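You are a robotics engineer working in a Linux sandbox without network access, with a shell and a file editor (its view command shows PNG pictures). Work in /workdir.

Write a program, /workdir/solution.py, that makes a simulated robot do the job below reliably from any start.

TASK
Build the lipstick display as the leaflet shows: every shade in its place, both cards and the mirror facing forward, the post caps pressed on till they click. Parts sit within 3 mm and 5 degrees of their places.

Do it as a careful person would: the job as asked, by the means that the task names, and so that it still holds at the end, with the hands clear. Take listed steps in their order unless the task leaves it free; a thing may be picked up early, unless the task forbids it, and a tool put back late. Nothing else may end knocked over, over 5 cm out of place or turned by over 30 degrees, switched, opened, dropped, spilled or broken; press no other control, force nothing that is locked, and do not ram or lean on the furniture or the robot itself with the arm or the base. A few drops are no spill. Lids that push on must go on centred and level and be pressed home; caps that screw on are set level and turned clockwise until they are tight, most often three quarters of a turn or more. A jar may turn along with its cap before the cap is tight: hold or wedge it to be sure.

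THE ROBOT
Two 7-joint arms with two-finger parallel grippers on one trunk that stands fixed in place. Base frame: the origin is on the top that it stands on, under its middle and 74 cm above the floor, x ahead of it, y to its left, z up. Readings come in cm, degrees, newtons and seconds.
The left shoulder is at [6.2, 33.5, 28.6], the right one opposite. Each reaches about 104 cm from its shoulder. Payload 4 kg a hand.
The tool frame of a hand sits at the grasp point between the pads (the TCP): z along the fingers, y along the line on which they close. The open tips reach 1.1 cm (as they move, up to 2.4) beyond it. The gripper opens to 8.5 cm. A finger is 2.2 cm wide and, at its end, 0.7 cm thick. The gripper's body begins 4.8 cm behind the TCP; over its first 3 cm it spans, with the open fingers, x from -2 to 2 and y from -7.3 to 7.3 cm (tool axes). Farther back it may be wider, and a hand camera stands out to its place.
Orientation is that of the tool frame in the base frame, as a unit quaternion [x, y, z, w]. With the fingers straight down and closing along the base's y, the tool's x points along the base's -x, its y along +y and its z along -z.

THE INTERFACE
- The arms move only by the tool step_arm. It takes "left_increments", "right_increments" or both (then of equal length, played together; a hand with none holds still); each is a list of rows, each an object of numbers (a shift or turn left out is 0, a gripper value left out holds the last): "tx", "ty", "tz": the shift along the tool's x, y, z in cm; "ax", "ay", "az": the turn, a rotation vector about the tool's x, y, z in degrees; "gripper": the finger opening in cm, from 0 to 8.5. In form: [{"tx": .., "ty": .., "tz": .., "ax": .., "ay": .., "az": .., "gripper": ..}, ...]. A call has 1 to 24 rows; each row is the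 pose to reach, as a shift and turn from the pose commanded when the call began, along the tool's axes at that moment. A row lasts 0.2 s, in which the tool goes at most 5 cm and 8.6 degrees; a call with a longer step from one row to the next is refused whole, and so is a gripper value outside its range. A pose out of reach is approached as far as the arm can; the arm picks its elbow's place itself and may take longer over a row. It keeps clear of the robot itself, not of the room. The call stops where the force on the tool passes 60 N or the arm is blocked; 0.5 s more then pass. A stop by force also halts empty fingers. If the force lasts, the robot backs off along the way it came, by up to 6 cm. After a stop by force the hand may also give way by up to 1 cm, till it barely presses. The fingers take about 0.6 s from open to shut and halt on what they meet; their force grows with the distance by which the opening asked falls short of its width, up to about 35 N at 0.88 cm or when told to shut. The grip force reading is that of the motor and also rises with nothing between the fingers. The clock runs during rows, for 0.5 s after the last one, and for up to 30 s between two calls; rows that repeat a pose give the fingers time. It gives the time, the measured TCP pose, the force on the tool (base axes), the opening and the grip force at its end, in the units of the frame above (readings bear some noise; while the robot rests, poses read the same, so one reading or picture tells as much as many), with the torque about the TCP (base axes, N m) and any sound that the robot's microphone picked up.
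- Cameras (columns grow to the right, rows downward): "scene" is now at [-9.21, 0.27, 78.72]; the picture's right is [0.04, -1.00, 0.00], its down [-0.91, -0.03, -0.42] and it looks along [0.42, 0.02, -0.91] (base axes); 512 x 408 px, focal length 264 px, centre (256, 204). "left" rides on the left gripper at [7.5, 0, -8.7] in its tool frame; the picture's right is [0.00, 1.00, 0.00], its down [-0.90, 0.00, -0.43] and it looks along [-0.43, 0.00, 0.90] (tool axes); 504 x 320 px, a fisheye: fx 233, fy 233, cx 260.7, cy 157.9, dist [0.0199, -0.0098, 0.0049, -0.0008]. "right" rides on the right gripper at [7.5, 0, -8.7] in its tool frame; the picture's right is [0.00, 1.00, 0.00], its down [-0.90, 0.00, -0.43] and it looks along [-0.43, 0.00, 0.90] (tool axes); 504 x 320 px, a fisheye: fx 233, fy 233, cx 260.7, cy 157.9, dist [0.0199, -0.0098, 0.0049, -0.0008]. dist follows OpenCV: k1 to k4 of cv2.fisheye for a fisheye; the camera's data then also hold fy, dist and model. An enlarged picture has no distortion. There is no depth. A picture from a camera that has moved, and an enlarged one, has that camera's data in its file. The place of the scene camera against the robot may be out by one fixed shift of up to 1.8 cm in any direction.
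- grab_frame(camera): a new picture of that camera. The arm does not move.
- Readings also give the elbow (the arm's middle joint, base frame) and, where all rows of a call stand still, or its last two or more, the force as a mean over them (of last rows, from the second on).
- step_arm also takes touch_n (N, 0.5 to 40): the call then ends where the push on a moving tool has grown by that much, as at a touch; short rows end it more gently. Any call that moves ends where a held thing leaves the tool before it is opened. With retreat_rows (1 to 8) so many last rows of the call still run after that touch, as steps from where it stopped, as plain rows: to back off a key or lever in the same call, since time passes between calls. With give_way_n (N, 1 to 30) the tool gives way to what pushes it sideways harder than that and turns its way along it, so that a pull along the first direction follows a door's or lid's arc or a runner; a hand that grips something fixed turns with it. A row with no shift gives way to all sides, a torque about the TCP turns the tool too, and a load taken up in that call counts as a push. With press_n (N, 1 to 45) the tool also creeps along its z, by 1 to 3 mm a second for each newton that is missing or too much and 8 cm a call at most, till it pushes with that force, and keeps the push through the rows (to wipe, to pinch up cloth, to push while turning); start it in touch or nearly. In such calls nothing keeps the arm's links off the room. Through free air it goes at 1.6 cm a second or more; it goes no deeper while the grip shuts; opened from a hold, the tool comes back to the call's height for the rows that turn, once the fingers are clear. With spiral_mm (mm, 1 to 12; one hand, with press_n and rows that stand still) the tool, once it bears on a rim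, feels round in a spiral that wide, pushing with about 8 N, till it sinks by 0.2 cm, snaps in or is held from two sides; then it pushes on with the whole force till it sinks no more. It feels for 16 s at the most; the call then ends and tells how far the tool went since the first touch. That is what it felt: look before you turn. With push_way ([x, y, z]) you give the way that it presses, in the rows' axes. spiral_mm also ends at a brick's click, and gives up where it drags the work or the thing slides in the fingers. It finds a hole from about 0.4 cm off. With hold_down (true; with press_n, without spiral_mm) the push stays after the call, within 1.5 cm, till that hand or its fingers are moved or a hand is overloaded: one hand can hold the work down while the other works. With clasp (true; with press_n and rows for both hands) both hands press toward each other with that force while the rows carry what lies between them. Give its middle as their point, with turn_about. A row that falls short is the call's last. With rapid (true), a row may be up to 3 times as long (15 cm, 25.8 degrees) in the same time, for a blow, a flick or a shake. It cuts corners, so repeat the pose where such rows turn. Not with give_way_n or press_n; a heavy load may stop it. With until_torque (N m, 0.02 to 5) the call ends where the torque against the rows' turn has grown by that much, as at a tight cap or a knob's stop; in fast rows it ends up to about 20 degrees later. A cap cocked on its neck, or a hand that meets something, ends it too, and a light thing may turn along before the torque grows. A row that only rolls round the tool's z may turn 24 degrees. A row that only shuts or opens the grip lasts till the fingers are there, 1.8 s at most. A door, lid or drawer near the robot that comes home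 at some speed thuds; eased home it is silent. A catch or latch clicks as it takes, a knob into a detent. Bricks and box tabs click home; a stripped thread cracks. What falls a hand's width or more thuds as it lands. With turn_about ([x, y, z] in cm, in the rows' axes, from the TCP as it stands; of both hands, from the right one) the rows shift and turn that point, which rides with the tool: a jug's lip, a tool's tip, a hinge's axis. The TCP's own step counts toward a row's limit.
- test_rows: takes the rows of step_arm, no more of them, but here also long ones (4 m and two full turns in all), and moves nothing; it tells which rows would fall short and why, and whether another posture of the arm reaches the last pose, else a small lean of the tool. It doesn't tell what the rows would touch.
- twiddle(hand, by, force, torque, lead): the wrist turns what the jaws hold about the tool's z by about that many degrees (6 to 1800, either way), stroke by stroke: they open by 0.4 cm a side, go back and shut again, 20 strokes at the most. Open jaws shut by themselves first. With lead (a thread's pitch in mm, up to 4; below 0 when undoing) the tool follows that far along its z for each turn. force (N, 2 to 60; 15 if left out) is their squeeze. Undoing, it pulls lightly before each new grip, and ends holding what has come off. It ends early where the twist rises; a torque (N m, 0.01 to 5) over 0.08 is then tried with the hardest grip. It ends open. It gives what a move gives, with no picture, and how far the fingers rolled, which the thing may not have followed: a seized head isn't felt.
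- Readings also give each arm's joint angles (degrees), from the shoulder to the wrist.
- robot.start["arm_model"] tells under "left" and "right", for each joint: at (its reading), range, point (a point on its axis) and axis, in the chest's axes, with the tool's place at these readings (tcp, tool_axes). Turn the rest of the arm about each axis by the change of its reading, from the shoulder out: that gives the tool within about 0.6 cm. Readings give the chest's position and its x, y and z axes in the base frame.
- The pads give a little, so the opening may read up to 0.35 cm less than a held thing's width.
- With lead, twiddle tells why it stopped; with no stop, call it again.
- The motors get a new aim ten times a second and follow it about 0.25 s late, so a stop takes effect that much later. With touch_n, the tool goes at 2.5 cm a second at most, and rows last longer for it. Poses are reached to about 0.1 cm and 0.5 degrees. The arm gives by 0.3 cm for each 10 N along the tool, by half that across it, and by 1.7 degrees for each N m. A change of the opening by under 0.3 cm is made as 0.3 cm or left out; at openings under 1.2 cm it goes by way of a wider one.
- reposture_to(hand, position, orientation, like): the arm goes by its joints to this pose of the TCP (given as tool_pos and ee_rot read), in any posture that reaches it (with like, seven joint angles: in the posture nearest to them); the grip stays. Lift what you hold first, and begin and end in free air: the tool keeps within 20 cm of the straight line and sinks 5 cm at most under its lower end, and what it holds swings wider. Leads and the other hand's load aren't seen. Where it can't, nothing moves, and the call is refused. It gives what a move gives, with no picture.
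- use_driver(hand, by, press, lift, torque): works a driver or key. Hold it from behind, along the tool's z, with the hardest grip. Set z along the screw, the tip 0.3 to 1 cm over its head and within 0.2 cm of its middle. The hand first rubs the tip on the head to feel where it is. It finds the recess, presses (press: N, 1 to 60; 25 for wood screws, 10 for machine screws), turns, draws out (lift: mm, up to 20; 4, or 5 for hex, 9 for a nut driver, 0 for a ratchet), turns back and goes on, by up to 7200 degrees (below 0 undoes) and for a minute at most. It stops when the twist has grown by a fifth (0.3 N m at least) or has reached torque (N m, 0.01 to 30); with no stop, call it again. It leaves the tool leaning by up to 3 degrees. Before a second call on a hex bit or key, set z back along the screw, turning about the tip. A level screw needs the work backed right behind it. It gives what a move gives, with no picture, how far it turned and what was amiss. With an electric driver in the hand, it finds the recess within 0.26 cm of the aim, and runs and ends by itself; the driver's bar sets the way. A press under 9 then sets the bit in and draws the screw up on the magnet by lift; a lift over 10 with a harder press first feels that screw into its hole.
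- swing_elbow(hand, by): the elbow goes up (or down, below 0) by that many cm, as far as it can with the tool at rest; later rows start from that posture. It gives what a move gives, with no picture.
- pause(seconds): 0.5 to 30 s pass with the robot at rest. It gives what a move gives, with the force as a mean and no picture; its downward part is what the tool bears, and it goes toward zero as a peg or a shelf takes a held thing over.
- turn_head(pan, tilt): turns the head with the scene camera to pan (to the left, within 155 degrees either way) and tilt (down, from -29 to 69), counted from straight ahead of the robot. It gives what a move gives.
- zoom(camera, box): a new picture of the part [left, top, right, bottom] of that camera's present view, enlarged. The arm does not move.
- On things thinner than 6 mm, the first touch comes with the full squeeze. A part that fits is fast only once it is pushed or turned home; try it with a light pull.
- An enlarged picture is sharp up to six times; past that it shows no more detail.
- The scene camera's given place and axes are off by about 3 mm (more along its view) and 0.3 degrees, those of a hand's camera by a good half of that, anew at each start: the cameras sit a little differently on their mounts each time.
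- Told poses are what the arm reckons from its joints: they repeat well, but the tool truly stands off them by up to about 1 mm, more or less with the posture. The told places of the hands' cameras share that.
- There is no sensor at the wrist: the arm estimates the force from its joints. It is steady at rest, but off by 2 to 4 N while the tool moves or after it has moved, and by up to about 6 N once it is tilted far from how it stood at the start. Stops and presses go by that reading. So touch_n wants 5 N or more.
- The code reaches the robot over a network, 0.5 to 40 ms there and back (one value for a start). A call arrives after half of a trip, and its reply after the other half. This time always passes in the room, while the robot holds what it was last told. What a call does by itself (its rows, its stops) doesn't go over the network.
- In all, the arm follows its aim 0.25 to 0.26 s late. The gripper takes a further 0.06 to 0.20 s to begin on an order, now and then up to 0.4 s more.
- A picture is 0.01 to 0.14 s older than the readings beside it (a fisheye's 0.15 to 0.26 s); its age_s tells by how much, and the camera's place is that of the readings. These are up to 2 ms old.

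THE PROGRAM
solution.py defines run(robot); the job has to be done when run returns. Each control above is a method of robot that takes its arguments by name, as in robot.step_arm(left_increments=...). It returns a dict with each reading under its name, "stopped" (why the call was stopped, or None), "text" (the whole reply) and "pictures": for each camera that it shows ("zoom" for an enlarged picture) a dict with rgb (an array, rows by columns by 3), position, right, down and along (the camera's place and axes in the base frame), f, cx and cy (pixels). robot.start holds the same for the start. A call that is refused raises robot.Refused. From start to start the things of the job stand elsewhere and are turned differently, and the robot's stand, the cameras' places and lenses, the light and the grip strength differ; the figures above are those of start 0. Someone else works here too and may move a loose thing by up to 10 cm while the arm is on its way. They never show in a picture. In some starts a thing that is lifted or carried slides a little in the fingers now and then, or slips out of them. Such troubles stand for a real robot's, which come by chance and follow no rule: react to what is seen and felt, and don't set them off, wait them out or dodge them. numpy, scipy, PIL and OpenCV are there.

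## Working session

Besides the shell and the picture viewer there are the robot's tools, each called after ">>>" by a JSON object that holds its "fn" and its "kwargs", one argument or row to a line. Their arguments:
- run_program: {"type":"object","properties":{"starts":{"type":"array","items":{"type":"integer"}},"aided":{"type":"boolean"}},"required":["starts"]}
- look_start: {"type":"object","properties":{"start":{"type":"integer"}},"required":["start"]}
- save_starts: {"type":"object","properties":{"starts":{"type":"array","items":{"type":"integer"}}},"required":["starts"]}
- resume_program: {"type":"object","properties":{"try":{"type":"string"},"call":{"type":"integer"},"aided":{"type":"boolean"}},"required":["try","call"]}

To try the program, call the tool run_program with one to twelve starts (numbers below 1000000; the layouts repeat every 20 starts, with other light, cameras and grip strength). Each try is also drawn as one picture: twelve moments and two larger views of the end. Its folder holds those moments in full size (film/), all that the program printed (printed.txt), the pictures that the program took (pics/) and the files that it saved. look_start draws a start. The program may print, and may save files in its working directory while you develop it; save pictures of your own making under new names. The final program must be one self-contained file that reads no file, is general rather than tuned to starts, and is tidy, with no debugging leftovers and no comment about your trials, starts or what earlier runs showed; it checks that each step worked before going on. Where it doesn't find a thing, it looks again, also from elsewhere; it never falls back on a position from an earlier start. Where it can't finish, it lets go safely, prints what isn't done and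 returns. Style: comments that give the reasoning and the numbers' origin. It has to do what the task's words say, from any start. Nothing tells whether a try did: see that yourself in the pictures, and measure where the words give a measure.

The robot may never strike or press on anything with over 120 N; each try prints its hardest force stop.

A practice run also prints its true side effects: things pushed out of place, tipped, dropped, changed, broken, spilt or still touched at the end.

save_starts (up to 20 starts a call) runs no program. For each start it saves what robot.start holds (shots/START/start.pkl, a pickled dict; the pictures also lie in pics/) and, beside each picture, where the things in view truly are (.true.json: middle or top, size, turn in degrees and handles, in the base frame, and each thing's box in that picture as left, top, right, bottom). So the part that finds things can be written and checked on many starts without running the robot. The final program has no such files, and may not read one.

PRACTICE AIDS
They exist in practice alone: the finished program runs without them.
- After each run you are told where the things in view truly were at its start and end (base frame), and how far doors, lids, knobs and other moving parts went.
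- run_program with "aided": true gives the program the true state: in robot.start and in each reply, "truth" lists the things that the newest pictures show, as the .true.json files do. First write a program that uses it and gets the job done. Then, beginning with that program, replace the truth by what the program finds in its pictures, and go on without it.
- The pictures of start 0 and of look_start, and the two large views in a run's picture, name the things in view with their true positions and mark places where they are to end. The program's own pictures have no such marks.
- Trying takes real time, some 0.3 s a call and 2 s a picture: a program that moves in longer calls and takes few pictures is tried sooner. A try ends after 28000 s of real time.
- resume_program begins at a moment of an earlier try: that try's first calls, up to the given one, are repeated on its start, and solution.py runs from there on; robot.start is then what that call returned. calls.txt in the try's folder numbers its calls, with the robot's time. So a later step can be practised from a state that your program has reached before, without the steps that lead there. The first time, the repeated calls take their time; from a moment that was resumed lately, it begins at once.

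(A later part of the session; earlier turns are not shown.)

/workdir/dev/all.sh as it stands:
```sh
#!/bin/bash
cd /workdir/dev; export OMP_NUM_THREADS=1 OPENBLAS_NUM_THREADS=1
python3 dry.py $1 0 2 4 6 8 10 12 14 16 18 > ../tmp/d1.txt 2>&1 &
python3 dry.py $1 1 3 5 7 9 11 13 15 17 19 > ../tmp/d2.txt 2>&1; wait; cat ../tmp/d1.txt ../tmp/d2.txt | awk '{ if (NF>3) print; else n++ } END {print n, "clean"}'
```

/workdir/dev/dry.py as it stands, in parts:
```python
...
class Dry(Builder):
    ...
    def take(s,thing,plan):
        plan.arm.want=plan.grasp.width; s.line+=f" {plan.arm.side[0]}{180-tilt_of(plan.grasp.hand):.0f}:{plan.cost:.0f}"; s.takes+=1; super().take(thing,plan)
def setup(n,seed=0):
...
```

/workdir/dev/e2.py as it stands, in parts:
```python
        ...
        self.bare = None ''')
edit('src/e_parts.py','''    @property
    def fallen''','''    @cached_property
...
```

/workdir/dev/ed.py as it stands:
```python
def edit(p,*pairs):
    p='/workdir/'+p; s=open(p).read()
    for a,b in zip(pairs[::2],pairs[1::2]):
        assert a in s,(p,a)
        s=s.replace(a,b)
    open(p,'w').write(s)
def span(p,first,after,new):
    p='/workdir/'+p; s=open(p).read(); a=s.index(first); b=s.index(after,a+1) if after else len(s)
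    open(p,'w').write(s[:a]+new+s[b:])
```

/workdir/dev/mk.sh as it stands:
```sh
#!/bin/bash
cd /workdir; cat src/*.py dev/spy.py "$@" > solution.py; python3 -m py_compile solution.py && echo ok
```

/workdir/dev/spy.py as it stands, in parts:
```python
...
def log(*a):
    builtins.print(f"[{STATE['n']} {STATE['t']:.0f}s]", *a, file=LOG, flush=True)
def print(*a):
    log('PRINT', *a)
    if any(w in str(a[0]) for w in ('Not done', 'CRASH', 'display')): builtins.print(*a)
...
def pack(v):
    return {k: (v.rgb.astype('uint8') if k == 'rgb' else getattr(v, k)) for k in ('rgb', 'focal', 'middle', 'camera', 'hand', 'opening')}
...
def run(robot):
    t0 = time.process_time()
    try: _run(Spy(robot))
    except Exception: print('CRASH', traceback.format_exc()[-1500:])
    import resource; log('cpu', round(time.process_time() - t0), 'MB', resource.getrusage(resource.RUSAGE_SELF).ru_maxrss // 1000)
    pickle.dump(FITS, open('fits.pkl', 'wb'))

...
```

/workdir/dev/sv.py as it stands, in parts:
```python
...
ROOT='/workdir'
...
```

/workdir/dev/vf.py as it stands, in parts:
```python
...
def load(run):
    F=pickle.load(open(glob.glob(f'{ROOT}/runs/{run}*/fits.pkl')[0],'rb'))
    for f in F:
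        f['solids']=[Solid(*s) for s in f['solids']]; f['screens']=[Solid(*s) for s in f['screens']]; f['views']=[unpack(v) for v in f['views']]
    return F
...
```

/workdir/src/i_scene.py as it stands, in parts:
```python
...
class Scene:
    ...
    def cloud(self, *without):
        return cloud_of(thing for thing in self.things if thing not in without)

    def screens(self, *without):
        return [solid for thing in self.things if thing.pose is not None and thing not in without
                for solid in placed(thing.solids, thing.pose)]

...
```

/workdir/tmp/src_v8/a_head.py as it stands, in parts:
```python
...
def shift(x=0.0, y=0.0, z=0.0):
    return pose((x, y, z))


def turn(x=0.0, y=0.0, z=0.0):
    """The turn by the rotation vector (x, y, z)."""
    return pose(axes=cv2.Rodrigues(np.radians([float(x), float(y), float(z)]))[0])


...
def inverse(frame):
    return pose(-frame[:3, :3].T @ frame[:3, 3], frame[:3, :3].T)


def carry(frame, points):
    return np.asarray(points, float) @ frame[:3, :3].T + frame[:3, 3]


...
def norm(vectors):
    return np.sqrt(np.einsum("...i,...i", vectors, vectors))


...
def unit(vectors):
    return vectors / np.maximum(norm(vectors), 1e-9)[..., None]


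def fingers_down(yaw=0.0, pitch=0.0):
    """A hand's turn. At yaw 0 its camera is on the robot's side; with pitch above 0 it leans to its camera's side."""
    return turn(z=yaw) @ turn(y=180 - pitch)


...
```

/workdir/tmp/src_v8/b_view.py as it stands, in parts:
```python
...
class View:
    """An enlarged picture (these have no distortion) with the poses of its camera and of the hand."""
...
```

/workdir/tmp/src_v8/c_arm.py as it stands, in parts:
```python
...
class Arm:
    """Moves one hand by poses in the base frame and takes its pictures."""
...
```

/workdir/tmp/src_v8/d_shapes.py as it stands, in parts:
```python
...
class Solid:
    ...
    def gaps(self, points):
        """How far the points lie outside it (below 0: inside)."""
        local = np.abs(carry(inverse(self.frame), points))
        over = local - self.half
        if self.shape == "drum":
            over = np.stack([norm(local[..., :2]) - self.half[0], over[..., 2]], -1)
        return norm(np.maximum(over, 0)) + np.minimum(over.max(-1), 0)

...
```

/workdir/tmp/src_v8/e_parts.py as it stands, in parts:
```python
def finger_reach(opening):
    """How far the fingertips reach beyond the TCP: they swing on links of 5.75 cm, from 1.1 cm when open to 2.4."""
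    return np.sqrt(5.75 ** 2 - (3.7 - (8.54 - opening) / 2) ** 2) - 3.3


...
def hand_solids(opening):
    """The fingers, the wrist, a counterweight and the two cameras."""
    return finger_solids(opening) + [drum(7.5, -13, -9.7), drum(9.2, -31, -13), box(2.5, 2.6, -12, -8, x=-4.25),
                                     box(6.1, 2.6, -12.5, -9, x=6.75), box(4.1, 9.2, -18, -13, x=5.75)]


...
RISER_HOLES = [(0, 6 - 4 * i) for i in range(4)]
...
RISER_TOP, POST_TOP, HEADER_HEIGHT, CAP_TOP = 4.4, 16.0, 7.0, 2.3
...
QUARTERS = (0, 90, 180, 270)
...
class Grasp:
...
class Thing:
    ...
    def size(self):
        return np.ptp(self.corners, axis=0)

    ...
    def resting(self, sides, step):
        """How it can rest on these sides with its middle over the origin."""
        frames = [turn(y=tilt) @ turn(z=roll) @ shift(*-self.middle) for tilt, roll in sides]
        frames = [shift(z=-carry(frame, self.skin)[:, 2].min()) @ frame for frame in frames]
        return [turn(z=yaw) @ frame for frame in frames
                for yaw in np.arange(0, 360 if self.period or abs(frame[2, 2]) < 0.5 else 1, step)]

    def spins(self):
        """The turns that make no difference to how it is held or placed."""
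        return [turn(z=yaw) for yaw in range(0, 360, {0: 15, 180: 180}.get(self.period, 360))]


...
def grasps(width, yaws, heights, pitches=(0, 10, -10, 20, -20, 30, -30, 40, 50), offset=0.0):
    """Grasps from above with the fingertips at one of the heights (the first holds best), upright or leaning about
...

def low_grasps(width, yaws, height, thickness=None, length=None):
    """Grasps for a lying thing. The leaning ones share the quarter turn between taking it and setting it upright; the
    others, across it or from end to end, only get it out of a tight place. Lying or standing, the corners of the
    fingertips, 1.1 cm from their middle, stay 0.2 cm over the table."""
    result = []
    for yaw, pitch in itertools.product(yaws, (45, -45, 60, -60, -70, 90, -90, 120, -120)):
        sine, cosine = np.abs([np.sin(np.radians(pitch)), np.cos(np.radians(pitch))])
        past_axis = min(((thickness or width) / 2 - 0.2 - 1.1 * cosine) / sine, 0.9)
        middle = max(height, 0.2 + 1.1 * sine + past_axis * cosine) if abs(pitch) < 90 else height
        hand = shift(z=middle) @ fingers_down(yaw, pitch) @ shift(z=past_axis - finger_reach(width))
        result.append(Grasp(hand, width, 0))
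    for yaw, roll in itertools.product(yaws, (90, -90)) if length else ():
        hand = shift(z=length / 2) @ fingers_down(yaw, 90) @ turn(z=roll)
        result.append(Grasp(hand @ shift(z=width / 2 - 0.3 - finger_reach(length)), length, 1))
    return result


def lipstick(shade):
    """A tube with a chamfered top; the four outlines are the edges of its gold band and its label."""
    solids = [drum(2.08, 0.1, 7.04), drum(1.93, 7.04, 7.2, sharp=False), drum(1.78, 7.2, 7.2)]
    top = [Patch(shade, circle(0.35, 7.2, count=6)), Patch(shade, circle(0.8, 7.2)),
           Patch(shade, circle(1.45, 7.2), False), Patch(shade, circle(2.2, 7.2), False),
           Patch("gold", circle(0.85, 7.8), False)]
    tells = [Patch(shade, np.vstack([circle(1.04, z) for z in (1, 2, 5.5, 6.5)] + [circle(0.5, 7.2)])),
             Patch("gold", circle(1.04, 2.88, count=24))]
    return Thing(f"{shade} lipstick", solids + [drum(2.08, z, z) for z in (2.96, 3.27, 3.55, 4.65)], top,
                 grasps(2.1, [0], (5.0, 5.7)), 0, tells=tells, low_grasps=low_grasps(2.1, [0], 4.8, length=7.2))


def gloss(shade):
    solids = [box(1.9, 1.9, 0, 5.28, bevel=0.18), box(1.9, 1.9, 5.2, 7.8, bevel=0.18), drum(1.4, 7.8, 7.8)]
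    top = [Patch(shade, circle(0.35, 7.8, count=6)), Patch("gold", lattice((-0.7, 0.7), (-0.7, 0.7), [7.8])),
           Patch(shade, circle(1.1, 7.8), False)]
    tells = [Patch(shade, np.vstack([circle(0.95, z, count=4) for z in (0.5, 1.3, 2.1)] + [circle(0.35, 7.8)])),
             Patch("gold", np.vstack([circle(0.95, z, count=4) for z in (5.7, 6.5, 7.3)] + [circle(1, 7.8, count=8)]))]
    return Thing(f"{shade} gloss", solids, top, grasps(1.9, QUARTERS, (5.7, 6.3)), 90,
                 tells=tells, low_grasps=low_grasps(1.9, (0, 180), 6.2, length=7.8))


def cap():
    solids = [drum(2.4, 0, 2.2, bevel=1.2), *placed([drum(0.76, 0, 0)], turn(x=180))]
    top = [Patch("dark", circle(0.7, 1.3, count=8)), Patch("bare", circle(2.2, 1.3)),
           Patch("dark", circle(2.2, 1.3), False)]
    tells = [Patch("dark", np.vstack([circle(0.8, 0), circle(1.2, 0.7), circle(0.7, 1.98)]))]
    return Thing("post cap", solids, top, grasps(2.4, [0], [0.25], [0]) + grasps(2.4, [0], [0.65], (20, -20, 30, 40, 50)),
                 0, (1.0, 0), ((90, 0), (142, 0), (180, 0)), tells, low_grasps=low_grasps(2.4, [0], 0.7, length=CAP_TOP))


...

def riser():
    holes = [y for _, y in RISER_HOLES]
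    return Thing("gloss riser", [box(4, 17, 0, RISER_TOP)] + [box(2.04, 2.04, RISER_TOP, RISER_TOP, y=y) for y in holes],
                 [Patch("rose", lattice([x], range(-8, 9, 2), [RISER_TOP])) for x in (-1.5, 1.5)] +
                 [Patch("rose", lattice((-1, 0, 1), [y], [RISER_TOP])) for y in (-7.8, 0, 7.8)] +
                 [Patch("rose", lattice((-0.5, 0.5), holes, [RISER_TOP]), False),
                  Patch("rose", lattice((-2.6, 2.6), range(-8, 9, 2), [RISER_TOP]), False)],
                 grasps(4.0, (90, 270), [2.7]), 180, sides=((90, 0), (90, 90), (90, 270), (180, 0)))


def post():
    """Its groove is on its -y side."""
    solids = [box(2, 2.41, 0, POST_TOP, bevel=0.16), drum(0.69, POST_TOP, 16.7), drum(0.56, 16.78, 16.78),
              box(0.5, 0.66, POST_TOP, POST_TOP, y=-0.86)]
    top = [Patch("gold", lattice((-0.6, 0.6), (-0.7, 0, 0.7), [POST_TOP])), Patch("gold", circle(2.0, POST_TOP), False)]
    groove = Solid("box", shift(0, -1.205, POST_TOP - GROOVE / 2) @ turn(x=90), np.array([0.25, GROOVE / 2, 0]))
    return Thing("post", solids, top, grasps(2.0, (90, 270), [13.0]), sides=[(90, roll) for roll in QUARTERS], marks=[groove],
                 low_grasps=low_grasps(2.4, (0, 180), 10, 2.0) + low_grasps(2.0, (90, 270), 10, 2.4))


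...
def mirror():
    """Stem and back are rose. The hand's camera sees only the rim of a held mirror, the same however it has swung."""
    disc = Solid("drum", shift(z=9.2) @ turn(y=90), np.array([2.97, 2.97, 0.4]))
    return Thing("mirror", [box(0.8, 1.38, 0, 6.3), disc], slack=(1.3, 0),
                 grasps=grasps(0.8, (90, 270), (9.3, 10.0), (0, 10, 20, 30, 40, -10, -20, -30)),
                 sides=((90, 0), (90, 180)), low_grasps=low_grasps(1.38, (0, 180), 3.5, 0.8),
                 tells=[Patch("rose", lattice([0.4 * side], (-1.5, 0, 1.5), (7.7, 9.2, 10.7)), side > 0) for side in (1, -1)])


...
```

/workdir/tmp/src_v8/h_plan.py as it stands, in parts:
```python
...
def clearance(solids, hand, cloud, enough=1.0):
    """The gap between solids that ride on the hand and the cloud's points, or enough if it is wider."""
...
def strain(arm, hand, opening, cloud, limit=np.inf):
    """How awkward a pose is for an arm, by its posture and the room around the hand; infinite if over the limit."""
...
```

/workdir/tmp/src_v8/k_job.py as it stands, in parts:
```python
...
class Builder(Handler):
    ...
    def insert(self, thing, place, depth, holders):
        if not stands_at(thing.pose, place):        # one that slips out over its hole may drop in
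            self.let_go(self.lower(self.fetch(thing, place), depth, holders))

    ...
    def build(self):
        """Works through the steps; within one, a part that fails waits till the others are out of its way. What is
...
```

```bash
cd /workdir/dev; python3 - <<'E'
from ed import *
span('src/e_parts.py','def low_grasps(','def lipstick(','''def low_grasps(width, yaws, height, thickness=None, pitches=(45, 60, 70, 90, 120), cost=0):
    """Grasps across a lying thing. Those that lean to its top share the quarter turn between taking it and setting it
    upright; the others only get it out of a tight place. Lying or standing, the corners of the fingertips, 1.1 cm from
    their middle, stay 0.2 cm over the table."""
    result = []
    for yaw, pitch, sign in itertools.product(yaws, pitches, (1, -1)):
        sine, cosine = np.abs([np.sin(np.radians(pitch)), np.cos(np.radians(pitch))])
        past_axis = min(((thickness or width) / 2 - 0.2 - 1.1 * cosine) / sine, 0.9)
        middle = max(height, 0.2 + 1.1 * sine + past_axis * cosine) if pitch < 90 else height
        hand = shift(z=middle) @ fingers_down(yaw, sign * pitch) @ shift(z=past_axis - finger_reach(width))
        result.append(Grasp(hand, width, cost))
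    return result


def end_grasps(width, yaws, length):
    """Grasps from end to end for a lying thing that has no room at its sides."""
    return [Grasp(shift(z=length / 2) @ fingers_down(yaw, 90) @ turn(z=roll)
                  @ shift(z=width / 2 - 0.3 - finger_reach(length)), length, 1) for yaw in yaws for roll in (90, -90)]


''')
edit('src/e_parts.py',
"low_grasps=low_grasps(2.1, [0], 4.8, length=7.2))","low_grasps=low_grasps(2.1, [0], 4.8) + end_grasps(2.1, [0], 7.2))",
"low_grasps=low_grasps(1.9, (0, 180), 6.2, length=7.8))","low_grasps=low_grasps(1.9, (0, 180), 6.2) + end_grasps(1.9, (0, 180), 7.8))",
"low_grasps=low_grasps(2.4, [0], 0.7, length=CAP_TOP))","low_grasps=low_grasps(2.4, [0], 0.7) + end_grasps(2.4, [0], CAP_TOP))",
"""                 grasps(4.0, (90, 270), [2.7]), 180, sides=((90, 0), (90, 90), (90, 270), (180, 0)))
""","""                 grasps(4.0, (90, 270), [2.7]), 180, sides=((90, 0), (180, 0), (90, 90)), low_grasps=by_end)
""",
"""def riser():
    holes = [y for _, y in RISER_HOLES]
""","""def riser():
    \"\"\"From its side or its top, it is turned onto its end first and from there onto its foot.\"\"\"
    holes, on_end = [y for _, y in RISER_HOLES], shift(0, 8.5, RISER_TOP / 2) @ turn(x=90)
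    by_end = [Grasp(on_end @ grasp.hand, grasp.width, 0)
              for width, yaws, thickness in ((RISER_TOP, (0, 180), 4.0), (4.0, (90, 270), RISER_TOP))
              for grasp in low_grasps(width, yaws, 14.5, thickness, (30, 45, 60))]
""",
"""    return Thing("post", solids, top, grasps(2.0, (90, 270), [13.0]), sides=[(90, roll) for roll in QUARTERS], marks=[groove],
                 low_grasps=low_grasps(2.4, (0, 180), 10, 2.0) + low_grasps(2.0, (90, 270), 10, 2.4))
""","""    lying = [grasp for height, pitches in ((10, (45, 60, 70, 90, 120)), (13, (45, 60, 90)), (6, (90,)), (3, (90, 120)))
             for width, yaws, thickness in ((2.4, (0, 180), 2.0), (2.0, (90, 270), 2.4))
             for grasp in low_grasps(width, yaws, height, thickness, pitches, abs(height - 10) / 5)]
    return Thing("post", solids, top, grasps(2.0, (90, 270), [13.0]), sides=[(90, roll) for roll in QUARTERS],
                 low_grasps=lying, marks=[groove])
""",
"""                 sides=((90, 0), (90, 180)), low_grasps=low_grasps(1.38, (0, 180), 3.5, 0.8),
""","""                 sides=((90, 0), (90, 180)),
                 low_grasps=low_grasps(1.38, (0, 180), 3.5, 0.8) + low_grasps(5.94, (0, 180), 9.2, 0.8, [90], 1),
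""")
E
cat > dry3.py <<'E'
# share of fallen poses that have no grasp at all:  python dry3.py seed kinds count
from dry import *
seed=int(sys.argv[1]); kinds=sys.argv[2].split(','); N=int(sys.argv[3]); res={k:[] for k in kinds}; BAD=[]
for n in range(20):
    rng=np.random.default_rng(1000*seed+n); b=setup(n,0); take=b.take; seen=set()
    def dtake(thing,plan):
        k=next((k for k in kinds if thing.name.endswith(k)),None)
        if k and thing not in seen:
            seen.add(thing); home=thing.pose; cloud=b.cloud(thing)
            for _ in range(N):
                for _ in range(3000):
                    way=(plan.place-home)[:2,3]; at=home[:2,3]+unit(way)*min(rng.uniform(0,20),norm(way))+rng.normal(0,2+thing.size.max()/4,2)
                    st=thing.resting([thing.sides[rng.integers(len(thing.sides))]],7)
                    P=shift(*at)@st[rng.integers(len(st))]
                    if clearance(thing.solids,shift(z=.25)@P,cloud)>.1 and -6<at[0]<60 and abs(at[1])<57 and min(s.gaps(np.r_[at,.5]) for s in b.screens(thing))>0: break
                ok=any(strain(a,P@s@g.hand,min(g.width+1.1,8.5),cloud)<np.inf for g in thing.low_grasps for a in b.arms for s in thing.spins())
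                res[k].append(ok)
                if not ok: BAD.append(dict(n=n,poses=[t.pose for t in b.things],index=b.things.index(thing),P=P))
        take(thing,plan)
    b.take=dtake; b.survey=lambda:None; b.build()
print({k:f'{len(v)-sum(v)}/{len(v)}' for k,v in res.items()}); pickle.dump(BAD,open(f'{ROOT}/tmp/bad3_{kinds[0]}.pkl','wb'))
E
export OMP_NUM_THREADS=1 OPENBLAS_NUM_THREADS=1
(python3 dry3.py 1 post,mirror,riser,pot 5 & python3 dry3.py 1 gloss,lipstick,cap 3; wait) 2>&1 | tail
python3 - <<'E'
from sv import *
for t in (riser(),post(),mirror()):
    for g in t.low_grasps:
        body=[s for s in hand_solids(round(g.width,1))]; pts=carry(inverse(g.hand),t.skin)
        gap=min(s.gaps(pts).min() for i,s in enumerate(body) if i not in (1,2,6,7))
        if gap<0.3: print(t.name,g.hand[:3,3].round(1),g.hand[:3,2].round(2),g.width,round(gap,2))
E
```

```text
{'post': '17/200', 'mirror': '11/100', 'riser': '8/100', 'pot': '7/100'}
{'gloss': '52/240', 'lipstick': '19/360', 'cap': '24/120'}
gloss riser [-0.7 -7.1  2.2] [ 0.5   0.87 -0.  ] 4.4 0.24
gloss riser [ 0.7 -7.1  2.2] [-0.5   0.87 -0.  ] 4.4 0.24
gloss riser [-0.9 -6.9  2.2] [ 0.71  0.71 -0.  ] 4.4 0.24
gloss riser [ 0.9 -6.9  2.2] [-0.71  0.71 -0.  ] 4.4 0.24
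gloss riser [ 0.7 -7.1  2.2] [-0.5   0.87  0.  ] 4.4 0.24
gloss riser [-0.7 -7.1  2.2] [ 0.5   0.87 -0.  ] 4.4 0.24
gloss riser [ 0.9 -6.9  2.2] [-0.71  0.71  0.  ] 4.4 0.24
gloss riser [-0.9 -6.9  2.2] [ 0.71  0.71 -0.  ] 4.4 0.24
gloss riser [-0.  -7.2  1.5] [0.   0.87 0.5 ] 4.0 0.2
gloss riser [ 0.  -7.2  2.9] [-0.    0.87 -0.5 ] 4.0 0.2
gloss riser [-0.  -7.   1.2] [0.   0.71 0.71] 4.0 0.18
gloss riser [ 0.  -7.   3.2] [-0.    0.71 -0.71] 4.0 0.18
gloss riser [-0.  -6.7  1. ] [0.   0.5  0.87] 4.0 0.23
gloss riser [ 0.  -6.7  3.4] [-0.    0.5  -0.87] 4.0 0.23
gloss riser [ 0.  -7.2  2.9] [-0.    0.87 -0.5 ] 4.0 0.2
gloss riser [-0.  -7.2  1.5] [0.   0.87 0.5 ] 4.0 0.2
gloss riser [ 0.  -7.   3.2] [-0.    0.71 -0.71] 4.0 0.18
gloss riser [-0.  -7.   1.2] [0.   0.71 0.71] 4.0 0.18
gloss riser [ 0.  -6.7  3.4] [-0.    0.5  -0.87] 4.0 0.23
gloss riser [-0.  -6.7  1. ] [0.   0.5  0.87] 4.0 0.23
post [-0.  -1.5 11.5] [ 0.    0.71 -0.71] 2.0 0.19
post [ 0.   1.5 11.5] [-0.   -0.71 -0.71] 2.0 0.19
post [ 0.   1.5 11.5] [-0.   -0.71 -0.71] 2.0 0.19
post [-0.  -1.5 11.5] [ 0.    0.71 -0.71] 2.0 0.19
```

```bash
cd /workdir; grep -n "strip" runs/016_start0/log.txt | cut -c1-200 | head -20; ls runs/016_start0 runs/016_start0/film; ls runs/016_start0/pics | tail -8
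```

```text
237:[659 701s] PLAN shade strip [37.68 31.51  0.5 ] yaw -0.2 tilt 0.0 -> left pick yaw -90 put yaw -90 lean 0 cost 3.1
238:[674 719s]  fit#165 take shade strip d [ 0.05 -0.    0.  ] [0.   0.   0.04] q 0.96 TRUE gap [-0.03 -0.    0.  ] tilt 0 yaw -90.0
240:[678 724s]  fit#166 take shade strip d [0.02 0.17 0.  ] [ 0.    0.   -0.01] q 0.98 TRUE gap [-0.05 -0.17  0.  ] tilt 0 yaw -90.0
242:[682 727s]  fit#167 take shade strip d [ 0.   -0.18  0.  ] [0.   0.   0.01] q 0.96 TRUE gap [-0.06  0.    0.  ] tilt 0 yaw -90.0
244:[686 730s]  fit#168 take shade strip d [0.01 0.01 0.  ] [0. 0. 0.] q 0.96 TRUE gap [-0.07 -0.    0.  ] tilt 0 yaw -90.0
246:[687 731s] PRINT the shade strip has slipped out of the fingers
247:[687 731s] PRINT Not done: the shade strip has slipped out of the fingers
runs/016_start0:
calls.txt
film
film.png
fits.pkl
log.txt
pics
printed.txt
solution.py

runs/016_start0/film:
00_0s.png
01_29s.png
02_63s.png
03_89s.png
04_114s.png
05_169s.png
06_216s.png
07_312s.png
08_389s.png
09_482s.png
10_661s.png
11_731s.png
723_zoom.json
723_zoom.png
727_zoom.json
727_zoom.png
731_zoom.json
731_zoom.png
735_zoom.json
735_zoom.png
```

```bash
cd /workdir; dev/mk.sh; cd dev; timeout 550 ./all.sh 0
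```

```text
ok
4 0 [Trouble: the left arm finds no free way.][takes 21] 28
6 0 [takes 20] 7
9 0 [takes 20] 15
13 0 [takes 20] 8
19 0 [takes 20] 6
15 clean
```

>>> {"fn": "run_program", "kwargs": {
  "starts": [40,41,42,43,44]
}}

```text
start 40: the program ran to its end; ended at 1505 s after 1337 calls; force stops 0; side effects: none; picture: runs/034_start40/film.png
truly, at the start (base frame, cm): grooved post middle [42.0, 40.0, 8.9], turned -90.0 degrees; grooved post middle [42.0, 34.0, 8.9], turned -90.0 degrees; header card middle [46.3, 31.5, 4.0], turned -90.0 degrees; shade strip middle [37.7, 31.5, 2.4], turned -90.0 degrees; round mirror middle [42.0, 24.5, 6.6], turned -90.0 degrees; gloss riser middle [26.3, 33.0, 2.2], turned -62.0 degrees; wand pot middle [20.1, 47.5, 3.4], turned -1.0 degrees; red tester lipstick middle [8.1, -17.9, 3.6], turned -90.0 degrees; orange tester lipstick middle [23.0, -48.4, 3.6], turned -11.0 degrees; pink tester lipstick middle [7.7, -13.1, 3.6], turned 119.0 degrees; purple tester lipstick middle [27.7, -35.3, 3.6], turned 53.0 degrees; beige tester lipstick middle [20.1, -11.9, 3.6], turned -122.0 degrees; brown tester lipstick middle [22.9, -41.2, 3.6], turned -136.0 degrees; pink tester gloss middle [36.9, -38.8, 3.9], turned -94.0 degrees; orange tester gloss middle [41.7, -37.3, 3.9], turned -79.0 degrees; red tester gloss middle [36.6, -23.8, 3.9], turned -63.0 degrees
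truly, at the end (base frame, cm): grooved post middle [39.2, 10.5, 9.2], turned -90.0 degrees; grooved post middle [39.2, -12.5, 9.2], turned 90.0 degrees; header card middle [39.2, -1.0, 13.1], turned -90.0 degrees; shade strip middle [25.7, -1.1, 2.7], turned -90.0 degrees; round mirror middle [33.0, -13.9, 6.9], turned -90.0 degrees; gloss riser middle [33.9, -0.9, 3.0], turned -90.0 degrees; wand pot middle [33.0, 11.9, 4.2], turned 74.0 degrees; red tester lipstick middle [28.8, 8.0, 4.4], turned -180.0 degrees; orange tester lipstick middle [28.9, 4.4, 4.4], turned 154.0 degrees; pink tester lipstick middle [28.9, 0.8, 4.4], turned 74.0 degrees; purple tester lipstick middle [28.9, -2.7, 4.4], turned 175.0 degrees; beige tester lipstick middle [28.8, -6.4, 4.4], turned -137.0 degrees; brown tester lipstick middle [28.8, -10.0, 4.4], turned 14.0 degrees; pink tester gloss middle [34.0, 5.0, 7.3], turned -90.0 degrees; orange tester gloss middle [33.9, 1.1, 7.3], turned -90.0 degrees; red tester gloss middle [33.9, -2.9, 7.3], turned -90.0 degrees
The display is built.

start 41: the program ran to its end; ended at 1645 s after 1418 calls; force stops 0; side effects: none; picture: runs/034_start41/film.png
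truly, at the start (base frame, cm): grooved post middle [42.0, 30.0, 8.9], turned -90.0 degrees; grooved post middle [42.0, 24.0, 8.9], turned -90.0 degrees; header card middle [46.3, 21.5, 4.0], turned -90.0 degrees; shade strip middle [37.7, 21.5, 2.4], turned -90.0 degrees; round mirror middle [42.0, 14.5, 6.6], turned -90.0 degrees; gloss riser middle [55.8, 22.2, 2.2], turned 84.0 degrees; wand pot middle [26.1, 37.3, 3.4], turned 42.0 degrees; red tester lipstick middle [33.7, -49.2, 3.6], turned -38.0 degrees; orange tester lipstick middle [24.6, -31.0, 3.6], turned -23.0 degrees; pink tester lipstick middle [17.6, -28.1, 3.6], turned -87.0 degrees; purple tester lipstick middle [18.8, -20.1, 3.6], turned -133.0 degrees; beige tester lipstick middle [38.2, -58.0, 3.6], turned 172.0 degrees; brown tester lipstick middle [14.0, -10.9, 3.6], turned 2.0 degrees; pink tester gloss middle [38.9, -44.5, 3.9], turned -117.0 degrees; orange tester gloss middle [27.8, -47.4, 3.9], turned -89.0 degrees; red tester gloss middle [41.5, -36.5, 3.9], turned -107.0 degrees
truly, at the end (base frame, cm): grooved post middle [39.2, 0.5, 9.2], turned -90.0 degrees; grooved post middle [39.2, -22.5, 9.2], turned 90.0 degrees; header card middle [39.2, -11.1, 13.1], turned -90.0 degrees; shade strip middle [25.7, -11.0, 2.7], turned -90.0 degrees; round mirror middle [33.0, -23.8, 6.9], turned -90.0 degrees; gloss riser middle [34.0, -10.9, 3.0], turned 90.0 degrees; wand pot middle [32.9, 1.9, 4.2], turned 146.0 degrees; red tester lipstick middle [28.9, -2.0, 4.4], turned 81.0 degrees; orange tester lipstick middle [28.7, -5.6, 4.4], turned 123.0 degrees; pink tester lipstick middle [28.7, -9.2, 4.4], turned 164.0 degrees; purple tester lipstick middle [28.8, -12.8, 4.4], turned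 -49.0 degrees; beige tester lipstick middle [28.8, -16.4, 4.4], turned -98.0 degrees; brown tester lipstick middle [28.9, -20.0, 4.4], turned 46.0 degrees; pink tester gloss middle [34.0, -5.0, 7.3], turned -91.0 degrees; orange tester gloss middle [34.0, -8.9, 7.3], turned -90.0 degrees; red tester gloss middle [34.1, -12.9, 7.3], turned -90.0 degrees
The display is built.

start 42: the program ran to its end; ended at 1322 s after 1126 calls; force stops 0; side effects: none; picture: runs/034_start42/film.png
truly, at the start (base frame, cm): grooved post middle [37.0, 35.0, 8.9], turned -90.0 degrees; grooved post middle [37.0, 29.0, 8.9], turned -90.0 degrees; header card middle [41.3, 26.5, 4.0], turned -90.0 degrees; shade strip middle [32.7, 26.5, 2.4], turned -90.0 degrees; round mirror middle [37.0, 19.5, 6.6], turned -90.0 degrees; gloss riser middle [25.9, 20.4, 2.2], turned -90.0 degrees; wand pot middle [14.2, -13.3, 3.4], turned -45.0 degrees; red tester lipstick middle [3.7, -12.1, 3.6], turned -13.0 degrees; orange tester lipstick middle [42.9, -2.8, 3.6], turned -5.0 degrees; pink tester lipstick middle [39.8, -60.1, 3.6], turned -128.0 degrees; purple tester lipstick middle [25.1, -30.9, 3.6], turned -168.0 degrees; beige tester lipstick middle [30.8, -51.2, 3.6], turned -6.0 degrees; brown tester lipstick middle [16.1, -31.9, 3.6], turned 88.0 degrees; pink tester gloss middle [26.3, -46.6, 3.9], turned -85.0 degrees; orange tester gloss middle [39.6, -38.5, 3.9], turned -110.0 degrees; red tester gloss middle [32.1, -30.1, 3.9], turned -79.0 degrees
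truly, at the end (base frame, cm): grooved post middle [34.2, 5.5, 9.2], turned -90.0 degrees; grooved post middle [34.2, -17.5, 9.2], turned 90.0 degrees; header card middle [34.2, -6.1, 13.1], turned -90.0 degrees; shade strip middle [20.7, -6.1, 2.7], turned -90.0 degrees; round mirror middle [28.0, -18.8, 6.9], turned -90.0 degrees; gloss riser middle [29.0, -6.1, 3.0], turned -90.0 degrees; wand pot middle [28.0, 6.8, 4.2], turned 0.0 degrees; red tester lipstick middle [23.9, 3.0, 4.4], turned 18.0 degrees; orange tester lipstick middle [23.8, -0.5, 4.4], turned 10.0 degrees; pink tester lipstick middle [23.8, -4.2, 4.4], turned -23.0 degrees; purple tester lipstick middle [23.8, -7.8, 4.4], turned -48.0 degrees; beige tester lipstick middle [23.8, -11.5, 4.4], turned 69.0 degrees; brown tester lipstick middle [23.8, -15.0, 4.4], turned 163.0 degrees; pink tester gloss middle [29.0, -0.1, 7.3], turned -89.0 degrees; orange tester gloss middle [29.0, -4.1, 7.3], turned -90.0 degrees; red tester gloss middle [29.0, -8.1, 7.3], turned -89.0 degrees
The display is built.

start 43: the program ran to its end; ended at 1385 s after 1147 calls; force stops 0; side effects: none; picture: runs/034_start43/film.png
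truly, at the start (base frame, cm): grooved post middle [42.0, 40.0, 8.9], turned -90.0 degrees; grooved post middle [42.0, 34.0, 8.9], turned -90.0 degrees; header card middle [46.3, 31.5, 4.0], turned -90.0 degrees; shade strip middle [37.7, 31.5, 2.4], turned -90.0 degrees; round mirror middle [42.0, 24.5, 6.6], turned -90.0 degrees; gloss riser middle [27.8, 35.4, 2.2], turned 88.0 degrees; wand pot middle [17.9, 32.0, 3.4], turned 167.0 degrees; red tester lipstick middle [50.6, 12.6, 3.6], turned -42.0 degrees; orange tester lipstick middle [28.0, -26.6, 3.6], turned 126.0 degrees; pink tester lipstick middle [18.0, -23.4, 3.6], turned 10.0 degrees; purple tester lipstick middle [26.7, -21.9, 3.6], turned 179.0 degrees; beige tester lipstick middle [37.6, -46.3, 3.6], turned 0.0 degrees; brown tester lipstick middle [20.1, -7.7, 3.6], turned 84.0 degrees; pink tester gloss middle [32.0, -31.7, 3.9], turned -93.0 degrees; orange tester gloss middle [34.3, -36.7, 3.9], turned -68.0 degrees; red tester gloss middle [38.7, -20.8, 3.9], turned -86.0 degrees
truly, at the end (base frame, cm): grooved post middle [39.2, 10.5, 9.2], turned -90.0 degrees; grooved post middle [39.2, -12.5, 9.2], turned 90.0 degrees; header card middle [39.2, -1.1, 13.1], turned -90.0 degrees; shade strip middle [25.7, -1.0, 2.7], turned -90.0 degrees; round mirror middle [33.0, -13.8, 6.9], turned -90.0 degrees; gloss riser middle [33.9, -1.1, 3.0], turned 90.0 degrees; wand pot middle [32.9, 11.9, 4.2], turned -57.0 degrees; red tester lipstick middle [28.8, 7.9, 4.4], turned -57.0 degrees; orange tester lipstick middle [28.8, 4.4, 4.4], turned 66.0 degrees; pink tester lipstick middle [28.8, 0.8, 4.4], turned 85.0 degrees; purple tester lipstick middle [28.8, -2.8, 4.4], turned -91.0 degrees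; beige tester lipstick middle [28.8, -6.4, 4.4], turned 151.0 degrees; brown tester lipstick middle [28.8, -10.0, 4.4], turned 144.0 degrees; pink tester gloss middle [33.9, 4.9, 7.3], turned -89.0 degrees; orange tester gloss middle [33.9, 0.9, 7.3], turned -90.0 degrees; red tester gloss middle [33.9, -3.1, 7.3], turned -90.0 degrees
The display is built.

start 44: the program ran to its end; ended at 1757 s after 1429 calls; force stops 0; side effects: none; picture: runs/034_start44/film.png
truly, at the start (base frame, cm): grooved post middle [32.0, 35.0, 8.9], turned -90.0 degrees; grooved post middle [32.0, 29.0, 8.9], turned -90.0 degrees; header card middle [36.3, 26.5, 4.0], turned -90.0 degrees; shade strip middle [27.7, 26.5, 2.4], turned -90.0 degrees; round mirror middle [32.0, 19.5, 6.6], turned -90.0 degrees; gloss riser middle [46.7, 13.2, 2.2], turned -72.0 degrees; wand pot middle [8.2, 20.6, 3.4], turned -81.0 degrees; red tester lipstick middle [23.4, -36.1, 3.6], turned -171.0 degrees; orange tester lipstick middle [23.0, -31.7, 3.6], turned -81.0 degrees; pink tester lipstick middle [11.0, -26.0, 3.6], turned 108.0 degrees; purple tester lipstick middle [26.2, -40.5, 3.6], turned 18.0 degrees; beige tester lipstick middle [-3.5, -28.3, 3.6], turned 69.0 degrees; brown tester lipstick middle [21.6, -56.5, 3.6], turned 26.0 degrees; pink tester gloss middle [18.0, -36.8, 3.9], turned -76.0 degrees; orange tester gloss middle [28.8, -48.3, 3.9], turned -121.0 degrees; red tester gloss middle [27.9, -27.7, 3.9], turned -115.0 degrees
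truly, at the end (base frame, cm): grooved post middle [29.2, 5.5, 9.2], turned -90.0 degrees; grooved post middle [29.2, -17.5, 9.2], turned 90.0 degrees; header card middle [29.2, -6.0, 13.1], turned -90.0 degrees; shade strip middle [15.7, -6.0, 2.7], turned -90.0 degrees; round mirror middle [23.0, -18.8, 6.9], turned -90.0 degrees; gloss riser middle [24.0, -5.9, 3.0], turned -90.0 degrees; wand pot middle [23.0, 6.8, 4.2], turned -51.0 degrees; red tester lipstick middle [18.8, 3.0, 4.4], turned -35.0 degrees; orange tester lipstick middle [18.9, -0.6, 4.4], turned 39.0 degrees; pink tester lipstick middle [18.7, -4.2, 4.4], turned -72.0 degrees; purple tester lipstick middle [18.8, -7.8, 4.4], turned 154.0 degrees; beige tester lipstick middle [18.8, -11.3, 4.4], turned 23.0 degrees; brown tester lipstick middle [18.8, -15.0, 4.4], turned -139.0 degrees; pink tester gloss middle [24.1, 0.1, 7.3], turned -90.0 degrees; orange tester gloss middle [24.0, -4.0, 7.3], turned -90.0 degrees; red tester gloss middle [23.9, -7.9, 7.3], turned -91.0 degrees
The display is built.
```

```bash
cd /workdir; cp -r src tmp/src_v9; cat > dev/brief.sh <<'E'
#!/bin/bash
for f in /workdir/runs/$1*/log.txt; do echo "== $(basename $(dirname $f))"; grep -h "Trouble\|FIND\|NOTE\|CRASH\|cpu\|none\|TRAVEL\|thud" $f | sed 's/  */ /g' | cut -c1-${2:-150}; done
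E
chmod +x dev/brief.sh; dev/brief.sh 034
```

```text
== 034_start40
[414 451s] PRINT Trouble: the post cap is no longer where it was.
[619 642s] FIND post cap [61.43 33.38 0.09] yaw -0.0 tilt 3.7 []
[1337 1505s] cpu 69 MB 593
== 034_start41
[706 835s] PRINT Trouble: the purple gloss has slipped out of the fingers.
[731 853s] FIND purple gloss [ 45.43 -42.65 0.04] yaw -11.9 tilt 0.0 []
[934 1095s] step r 24 {} pos [ 37.44 -42.73 28.95] F [-1.1 -0.1 1. ] [ 0.11 -0.34 0.01] w 0.0 23.6 | heard: thud / stopped in row 9 (right hand): the 
[935 1097s] PRINT Trouble: the red lipstick has slipped out of the fingers.
[1156 1314s] FIND red lipstick [ 37.05 -43.99 0.08] yaw -0.0 tilt 0.0 []
[1418 1645s] cpu 74 MB 679
== 034_start42
[1126 1322s] cpu 60 MB 604
== 034_start43
[1147 1385s] cpu 61 MB 576
== 034_start44
[926 1151s] PRINT Trouble: the wand pot is no longer where it was.
[1107 1322s] FIND wand pot [ 7.93 15.02 0.14] yaw -0.0 tilt 0.0 []
[1333 1618s] PRINT Trouble: the left arm finds no free way.
[1429 1757s] cpu 90 MB 661
```

```bash
cd /workdir; cat >> dev/spy.py <<'E'

_attempt = Builder.attempt
def attempt(self, thing, action):
    if not os.path.exists('views.pkl'): pickle.dump(dict(views=[pack(v) for v in self.first_views], bare=self.bare, table=self.table), open('views.pkl', 'wb'))
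    pickle.dump(dict(poses=[t.pose for t in self.things], done=[self.things.index(t) for t in self.done], working=self.working and self.working.side,
                     arms=[dict(mount=a.mount, offset=a.offset, bias=a.bias, aim=a.aim, clicks=a.clicks) for a in self.arms]), open(f"state{STATE['n']}.pkl", 'wb'))
    log('ATTEMPT', thing.name); _attempt(self, thing, action)
import os
Builder.attempt = attempt
E
cat > dev/resume.py <<'E'

# resumes from a saved state: FROM = (run folder, call)
def survey(self):
    folder = f'/workdir/runs/{FROM[0]}'; s = pickle.load(open(f'{folder}/state{FROM[1]}.pkl', 'rb')); v = pickle.load(open(f'{folder}/views.pkl', 'rb'))
    for t, p in zip(self.things, s['poses']): t.pose = p
    self.done = {self.things[i] for i in s['done']}
    for a, d in zip(self.arms, s['arms']):
        a.__dict__.update(d)
        if a.side == s['working']: self.working = a
    def unpack(d):
        w = View.__new__(View); w.__dict__ = dict(d); w.likenesses = {}; return w
    self.first_views, self.bare, self.table = [unpack(d) for d in v['views']], v['bare'], v['table']
Scene.survey = survey
_init = Arm.__init__
def init(self, robot, side):
    st = pickle.load(open('/workdir/shots/0/start.pkl', 'rb')) if not os.path.exists(f'/workdir/runs/{FROM[0]}/start.pkl') else pickle.load(open(f'/workdir/runs/{FROM[0]}/start.pkl', 'rb'))
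    now = robot.start
    class R: start = {**st, **{k: v for k, v in now.items() if k != 'pictures'}}
    _init(self, R, side); self.robot = robot
Arm.__init__ = init
E
python3 - <<'E'
import sys; sys.path.insert(0,'/workdir/dev')
from ed import *
edit('dev/spy.py',"    t0 = time.process_time()\n","    t0 = time.process_time(); pickle.dump(robot.start, open('start.pkl', 'wb'))\n")
E
dev/mk.sh; du -sh runs; df -h /workdir | tail -1
```

```text
ok
13G	runs
/dev/vda        252G   15G   67G  18% /
```

>>> {"fn": "run_program", "kwargs": {
  "starts": [45,46,47],
  "aided": true
}}

```text
start 45: the program ran to its end; ended at 2284 s after 2032 calls; force stops 0; side effects: none; picture: runs/035_start45/film.png
truly, at the start (base frame, cm): grooved post middle [42.0, 60.0, 8.9], turned -90.0 degrees; grooved post middle [42.0, 54.0, 8.9], turned -90.0 degrees; header card middle [46.3, 51.5, 4.0], turned -90.0 degrees; shade strip middle [37.7, 51.5, 2.4], turned -90.0 degrees; round mirror middle [42.0, 44.5, 6.6], turned -90.0 degrees; gloss riser middle [18.3, 67.0, 2.2], turned 136.0 degrees; wand pot middle [27.2, 44.0, 3.4], turned 89.0 degrees; red tester lipstick middle [46.7, 26.9, 3.6], turned 51.0 degrees; orange tester lipstick middle [19.3, 24.0, 3.6], turned -165.0 degrees; pink tester lipstick middle [21.8, -14.1, 3.6], turned 5.0 degrees; purple tester lipstick middle [21.1, -0.1, 3.6], turned 21.0 degrees; beige tester lipstick middle [19.2, -29.3, 3.6], turned 44.0 degrees; brown tester lipstick middle [15.9, 19.0, 3.6], turned 107.0 degrees; pink tester gloss middle [46.2, -4.5, 3.9], turned -71.0 degrees; orange tester gloss middle [28.8, -23.8, 3.9], turned -58.0 degrees; red tester gloss middle [36.4, -8.4, 3.9], turned -107.0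 degrees
truly, at the end (base frame, cm): grooved post middle [39.2, 30.5, 9.2], turned -90.0 degrees; grooved post middle [39.2, 7.5, 9.2], turned 90.0 degrees; header card middle [50.3, 51.6, 1.4], turned -90.0 degrees; shade strip middle [25.7, 19.0, 2.7], turned -90.0 degrees; round mirror middle [33.0, 6.2, 6.9], turned -90.0 degrees; gloss riser middle [33.9, 19.0, 3.0], turned -90.0 degrees; wand pot middle [33.0, 31.9, 4.2], turned 163.0 degrees; red tester lipstick middle [40.9, 25.8, 3.6], turned -101.0 degrees; orange tester lipstick middle [28.8, 24.3, 4.4], turned 136.0 degrees; pink tester lipstick middle [28.7, 20.8, 4.4], turned -40.0 degrees; purple tester lipstick middle [28.8, 17.2, 4.4], turned -38.0 degrees; beige tester lipstick middle [28.8, 13.6, 4.4], turned -16.0 degrees; brown tester lipstick middle [28.9, 10.0, 4.4], turned 152.0 degrees; pink tester gloss middle [34.0, 24.9, 7.3], turned -90.0 degrees; orange tester gloss middle [33.9, 21.0, 7.3], turned -90.0 degrees; red tester gloss middle [33.9, 17.0, 7.3], turned -90.0 degrees
Not done: header card, red lipstick, post cap, post cap.

start 46: the program ran to its end; ended at 1350 s after 1146 calls; force stops 0; side effects: none; picture: runs/035_start46/film.png
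truly, at the start (base frame, cm): grooved post middle [37.0, 40.0, 8.9], turned -90.0 degrees; grooved post middle [37.0, 34.0, 8.9], turned -90.0 degrees; header card middle [41.3, 31.5, 4.0], turned -90.0 degrees; shade strip middle [32.7, 31.5, 2.4], turned -90.0 degrees; round mirror middle [37.0, 24.5, 6.6], turned -90.0 degrees; gloss riser middle [16.9, 49.0, 2.2], turned -5.0 degrees; wand pot middle [10.1, 6.7, 3.4], turned 119.0 degrees; red tester lipstick middle [40.4, -7.8, 3.6], turned 140.0 degrees; orange tester lipstick middle [14.8, -4.2, 3.6], turned 10.0 degrees; pink tester lipstick middle [16.5, -32.5, 3.6], turned 102.0 degrees; purple tester lipstick middle [30.2, -44.8, 3.6], turned -60.0 degrees; beige tester lipstick middle [22.5, -44.8, 3.6], turned -169.0 degrees; brown tester lipstick middle [14.8, -15.1, 3.6], turned 57.0 degrees; pink tester gloss middle [27.3, -32.3, 3.9], turned -75.0 degrees; orange tester gloss middle [39.6, -36.8, 3.9], turned -104.0 degrees; red tester gloss middle [32.8, -26.1, 3.9], turned -122.0 degrees
truly, at the end (base frame, cm): grooved post middle [34.2, 10.5, 9.2], turned -90.0 degrees; grooved post middle [34.2, -12.5, 9.2], turned 90.0 degrees; header card middle [34.1, -1.1, 13.1], turned -90.0 degrees; shade strip middle [20.7, -1.0, 2.7], turned -90.0 degrees; round mirror middle [28.0, -13.8, 6.9], turned -90.0 degrees; gloss riser middle [29.1, -1.0, 3.0], turned -90.0 degrees; wand pot middle [27.9, 11.8, 4.2], turned -31.0 degrees; red tester lipstick middle [23.8, 7.9, 4.4], turned 95.0 degrees; orange tester lipstick middle [23.8, 4.5, 4.4], turned 3.0 degrees; pink tester lipstick middle [23.8, 0.7, 4.4], turned -34.0 degrees; purple tester lipstick middle [23.8, -2.8, 4.4], turned 90.0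 degrees; beige tester lipstick middle [23.8, -6.4, 4.4], turned -19.0 degrees; brown tester lipstick middle [23.8, -10.0, 4.4], turned 116.0 degrees; pink tester gloss middle [29.1, 5.0, 7.3], turned -90.0 degrees; orange tester gloss middle [29.1, 1.0, 7.3], turned -90.0 degrees; red tester gloss middle [29.1, -3.0, 7.3], turned -90.0 degrees
The display is built.

start 47: the program ran to its end; ended at 1390 s after 1148 calls; force stops 0; side effects: none; picture: runs/035_start47/film.png
truly, at the start (base frame, cm): grooved post middle [37.0, 45.0, 8.9], turned -90.0 degrees; grooved post middle [37.0, 39.0, 8.9], turned -90.0 degrees; header card middle [41.3, 36.5, 4.0], turned -90.0 degrees; shade strip middle [32.7, 36.5, 2.4], turned -90.0 degrees; round mirror middle [37.0, 29.5, 6.6], turned -90.0 degrees; gloss riser middle [22.3, 38.8, 2.2], turned -86.0 degrees; wand pot middle [49.3, 28.5, 3.4], turned -174.0 degrees; red tester lipstick middle [12.7, -2.9, 3.6], turned -72.0 degrees; orange tester lipstick middle [20.1, -27.1, 3.6], turned 93.0 degrees; pink tester lipstick middle [23.7, -38.1, 3.6], turned -97.0 degrees; purple tester lipstick middle [20.0, -22.5, 3.6], turned 142.0 degrees; beige tester lipstick middle [29.8, -20.2, 3.6], turned -179.0 degrees; brown tester lipstick middle [18.6, -41.5, 3.6], turned 144.0 degrees; pink tester gloss middle [24.8, -31.6, 3.9], turned -91.0 degrees; orange tester gloss middle [30.2, -26.3, 3.9], turned -74.0 degrees; red tester gloss middle [37.9, -20.2, 3.9], turned -114.0 degrees
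truly, at the end (base frame, cm): grooved post middle [34.2, 15.5, 9.2], turned -90.0 degrees; grooved post middle [34.2, -7.5, 9.2], turned 90.0 degrees; header card middle [39.7, 6.1, 1.5], turned -90.0 degrees; shade strip middle [20.7, 4.0, 2.7], turned -90.0 degrees; round mirror middle [28.0, -8.8, 6.9], turned -90.0 degrees; gloss riser middle [29.0, 4.0, 3.0], turned 90.0 degrees; wand pot middle [28.0, 16.8, 4.2], turned -54.0 degrees; red tester lipstick middle [23.8, 12.9, 4.4], turned -57.0 degrees; orange tester lipstick middle [23.8, 9.4, 4.4], turned 48.0 degrees; pink tester lipstick middle [23.8, 5.8, 4.4], turned 41.0 degrees; purple tester lipstick middle [23.8, 2.3, 4.4], turned 157.0 degrees; beige tester lipstick middle [23.8, -1.5, 4.4], turned -164.0 degrees; brown tester lipstick middle [23.8, -5.0, 4.4], turned -66.0 degrees; pink tester gloss middle [29.1, 10.1, 7.3], turned -90.0 degrees; orange tester gloss middle [29.1, 6.0, 7.3], turned -90.0 degrees; red tester gloss middle [29.1, 2.0, 7.3], turned -90.0 degrees
The display is built.
```

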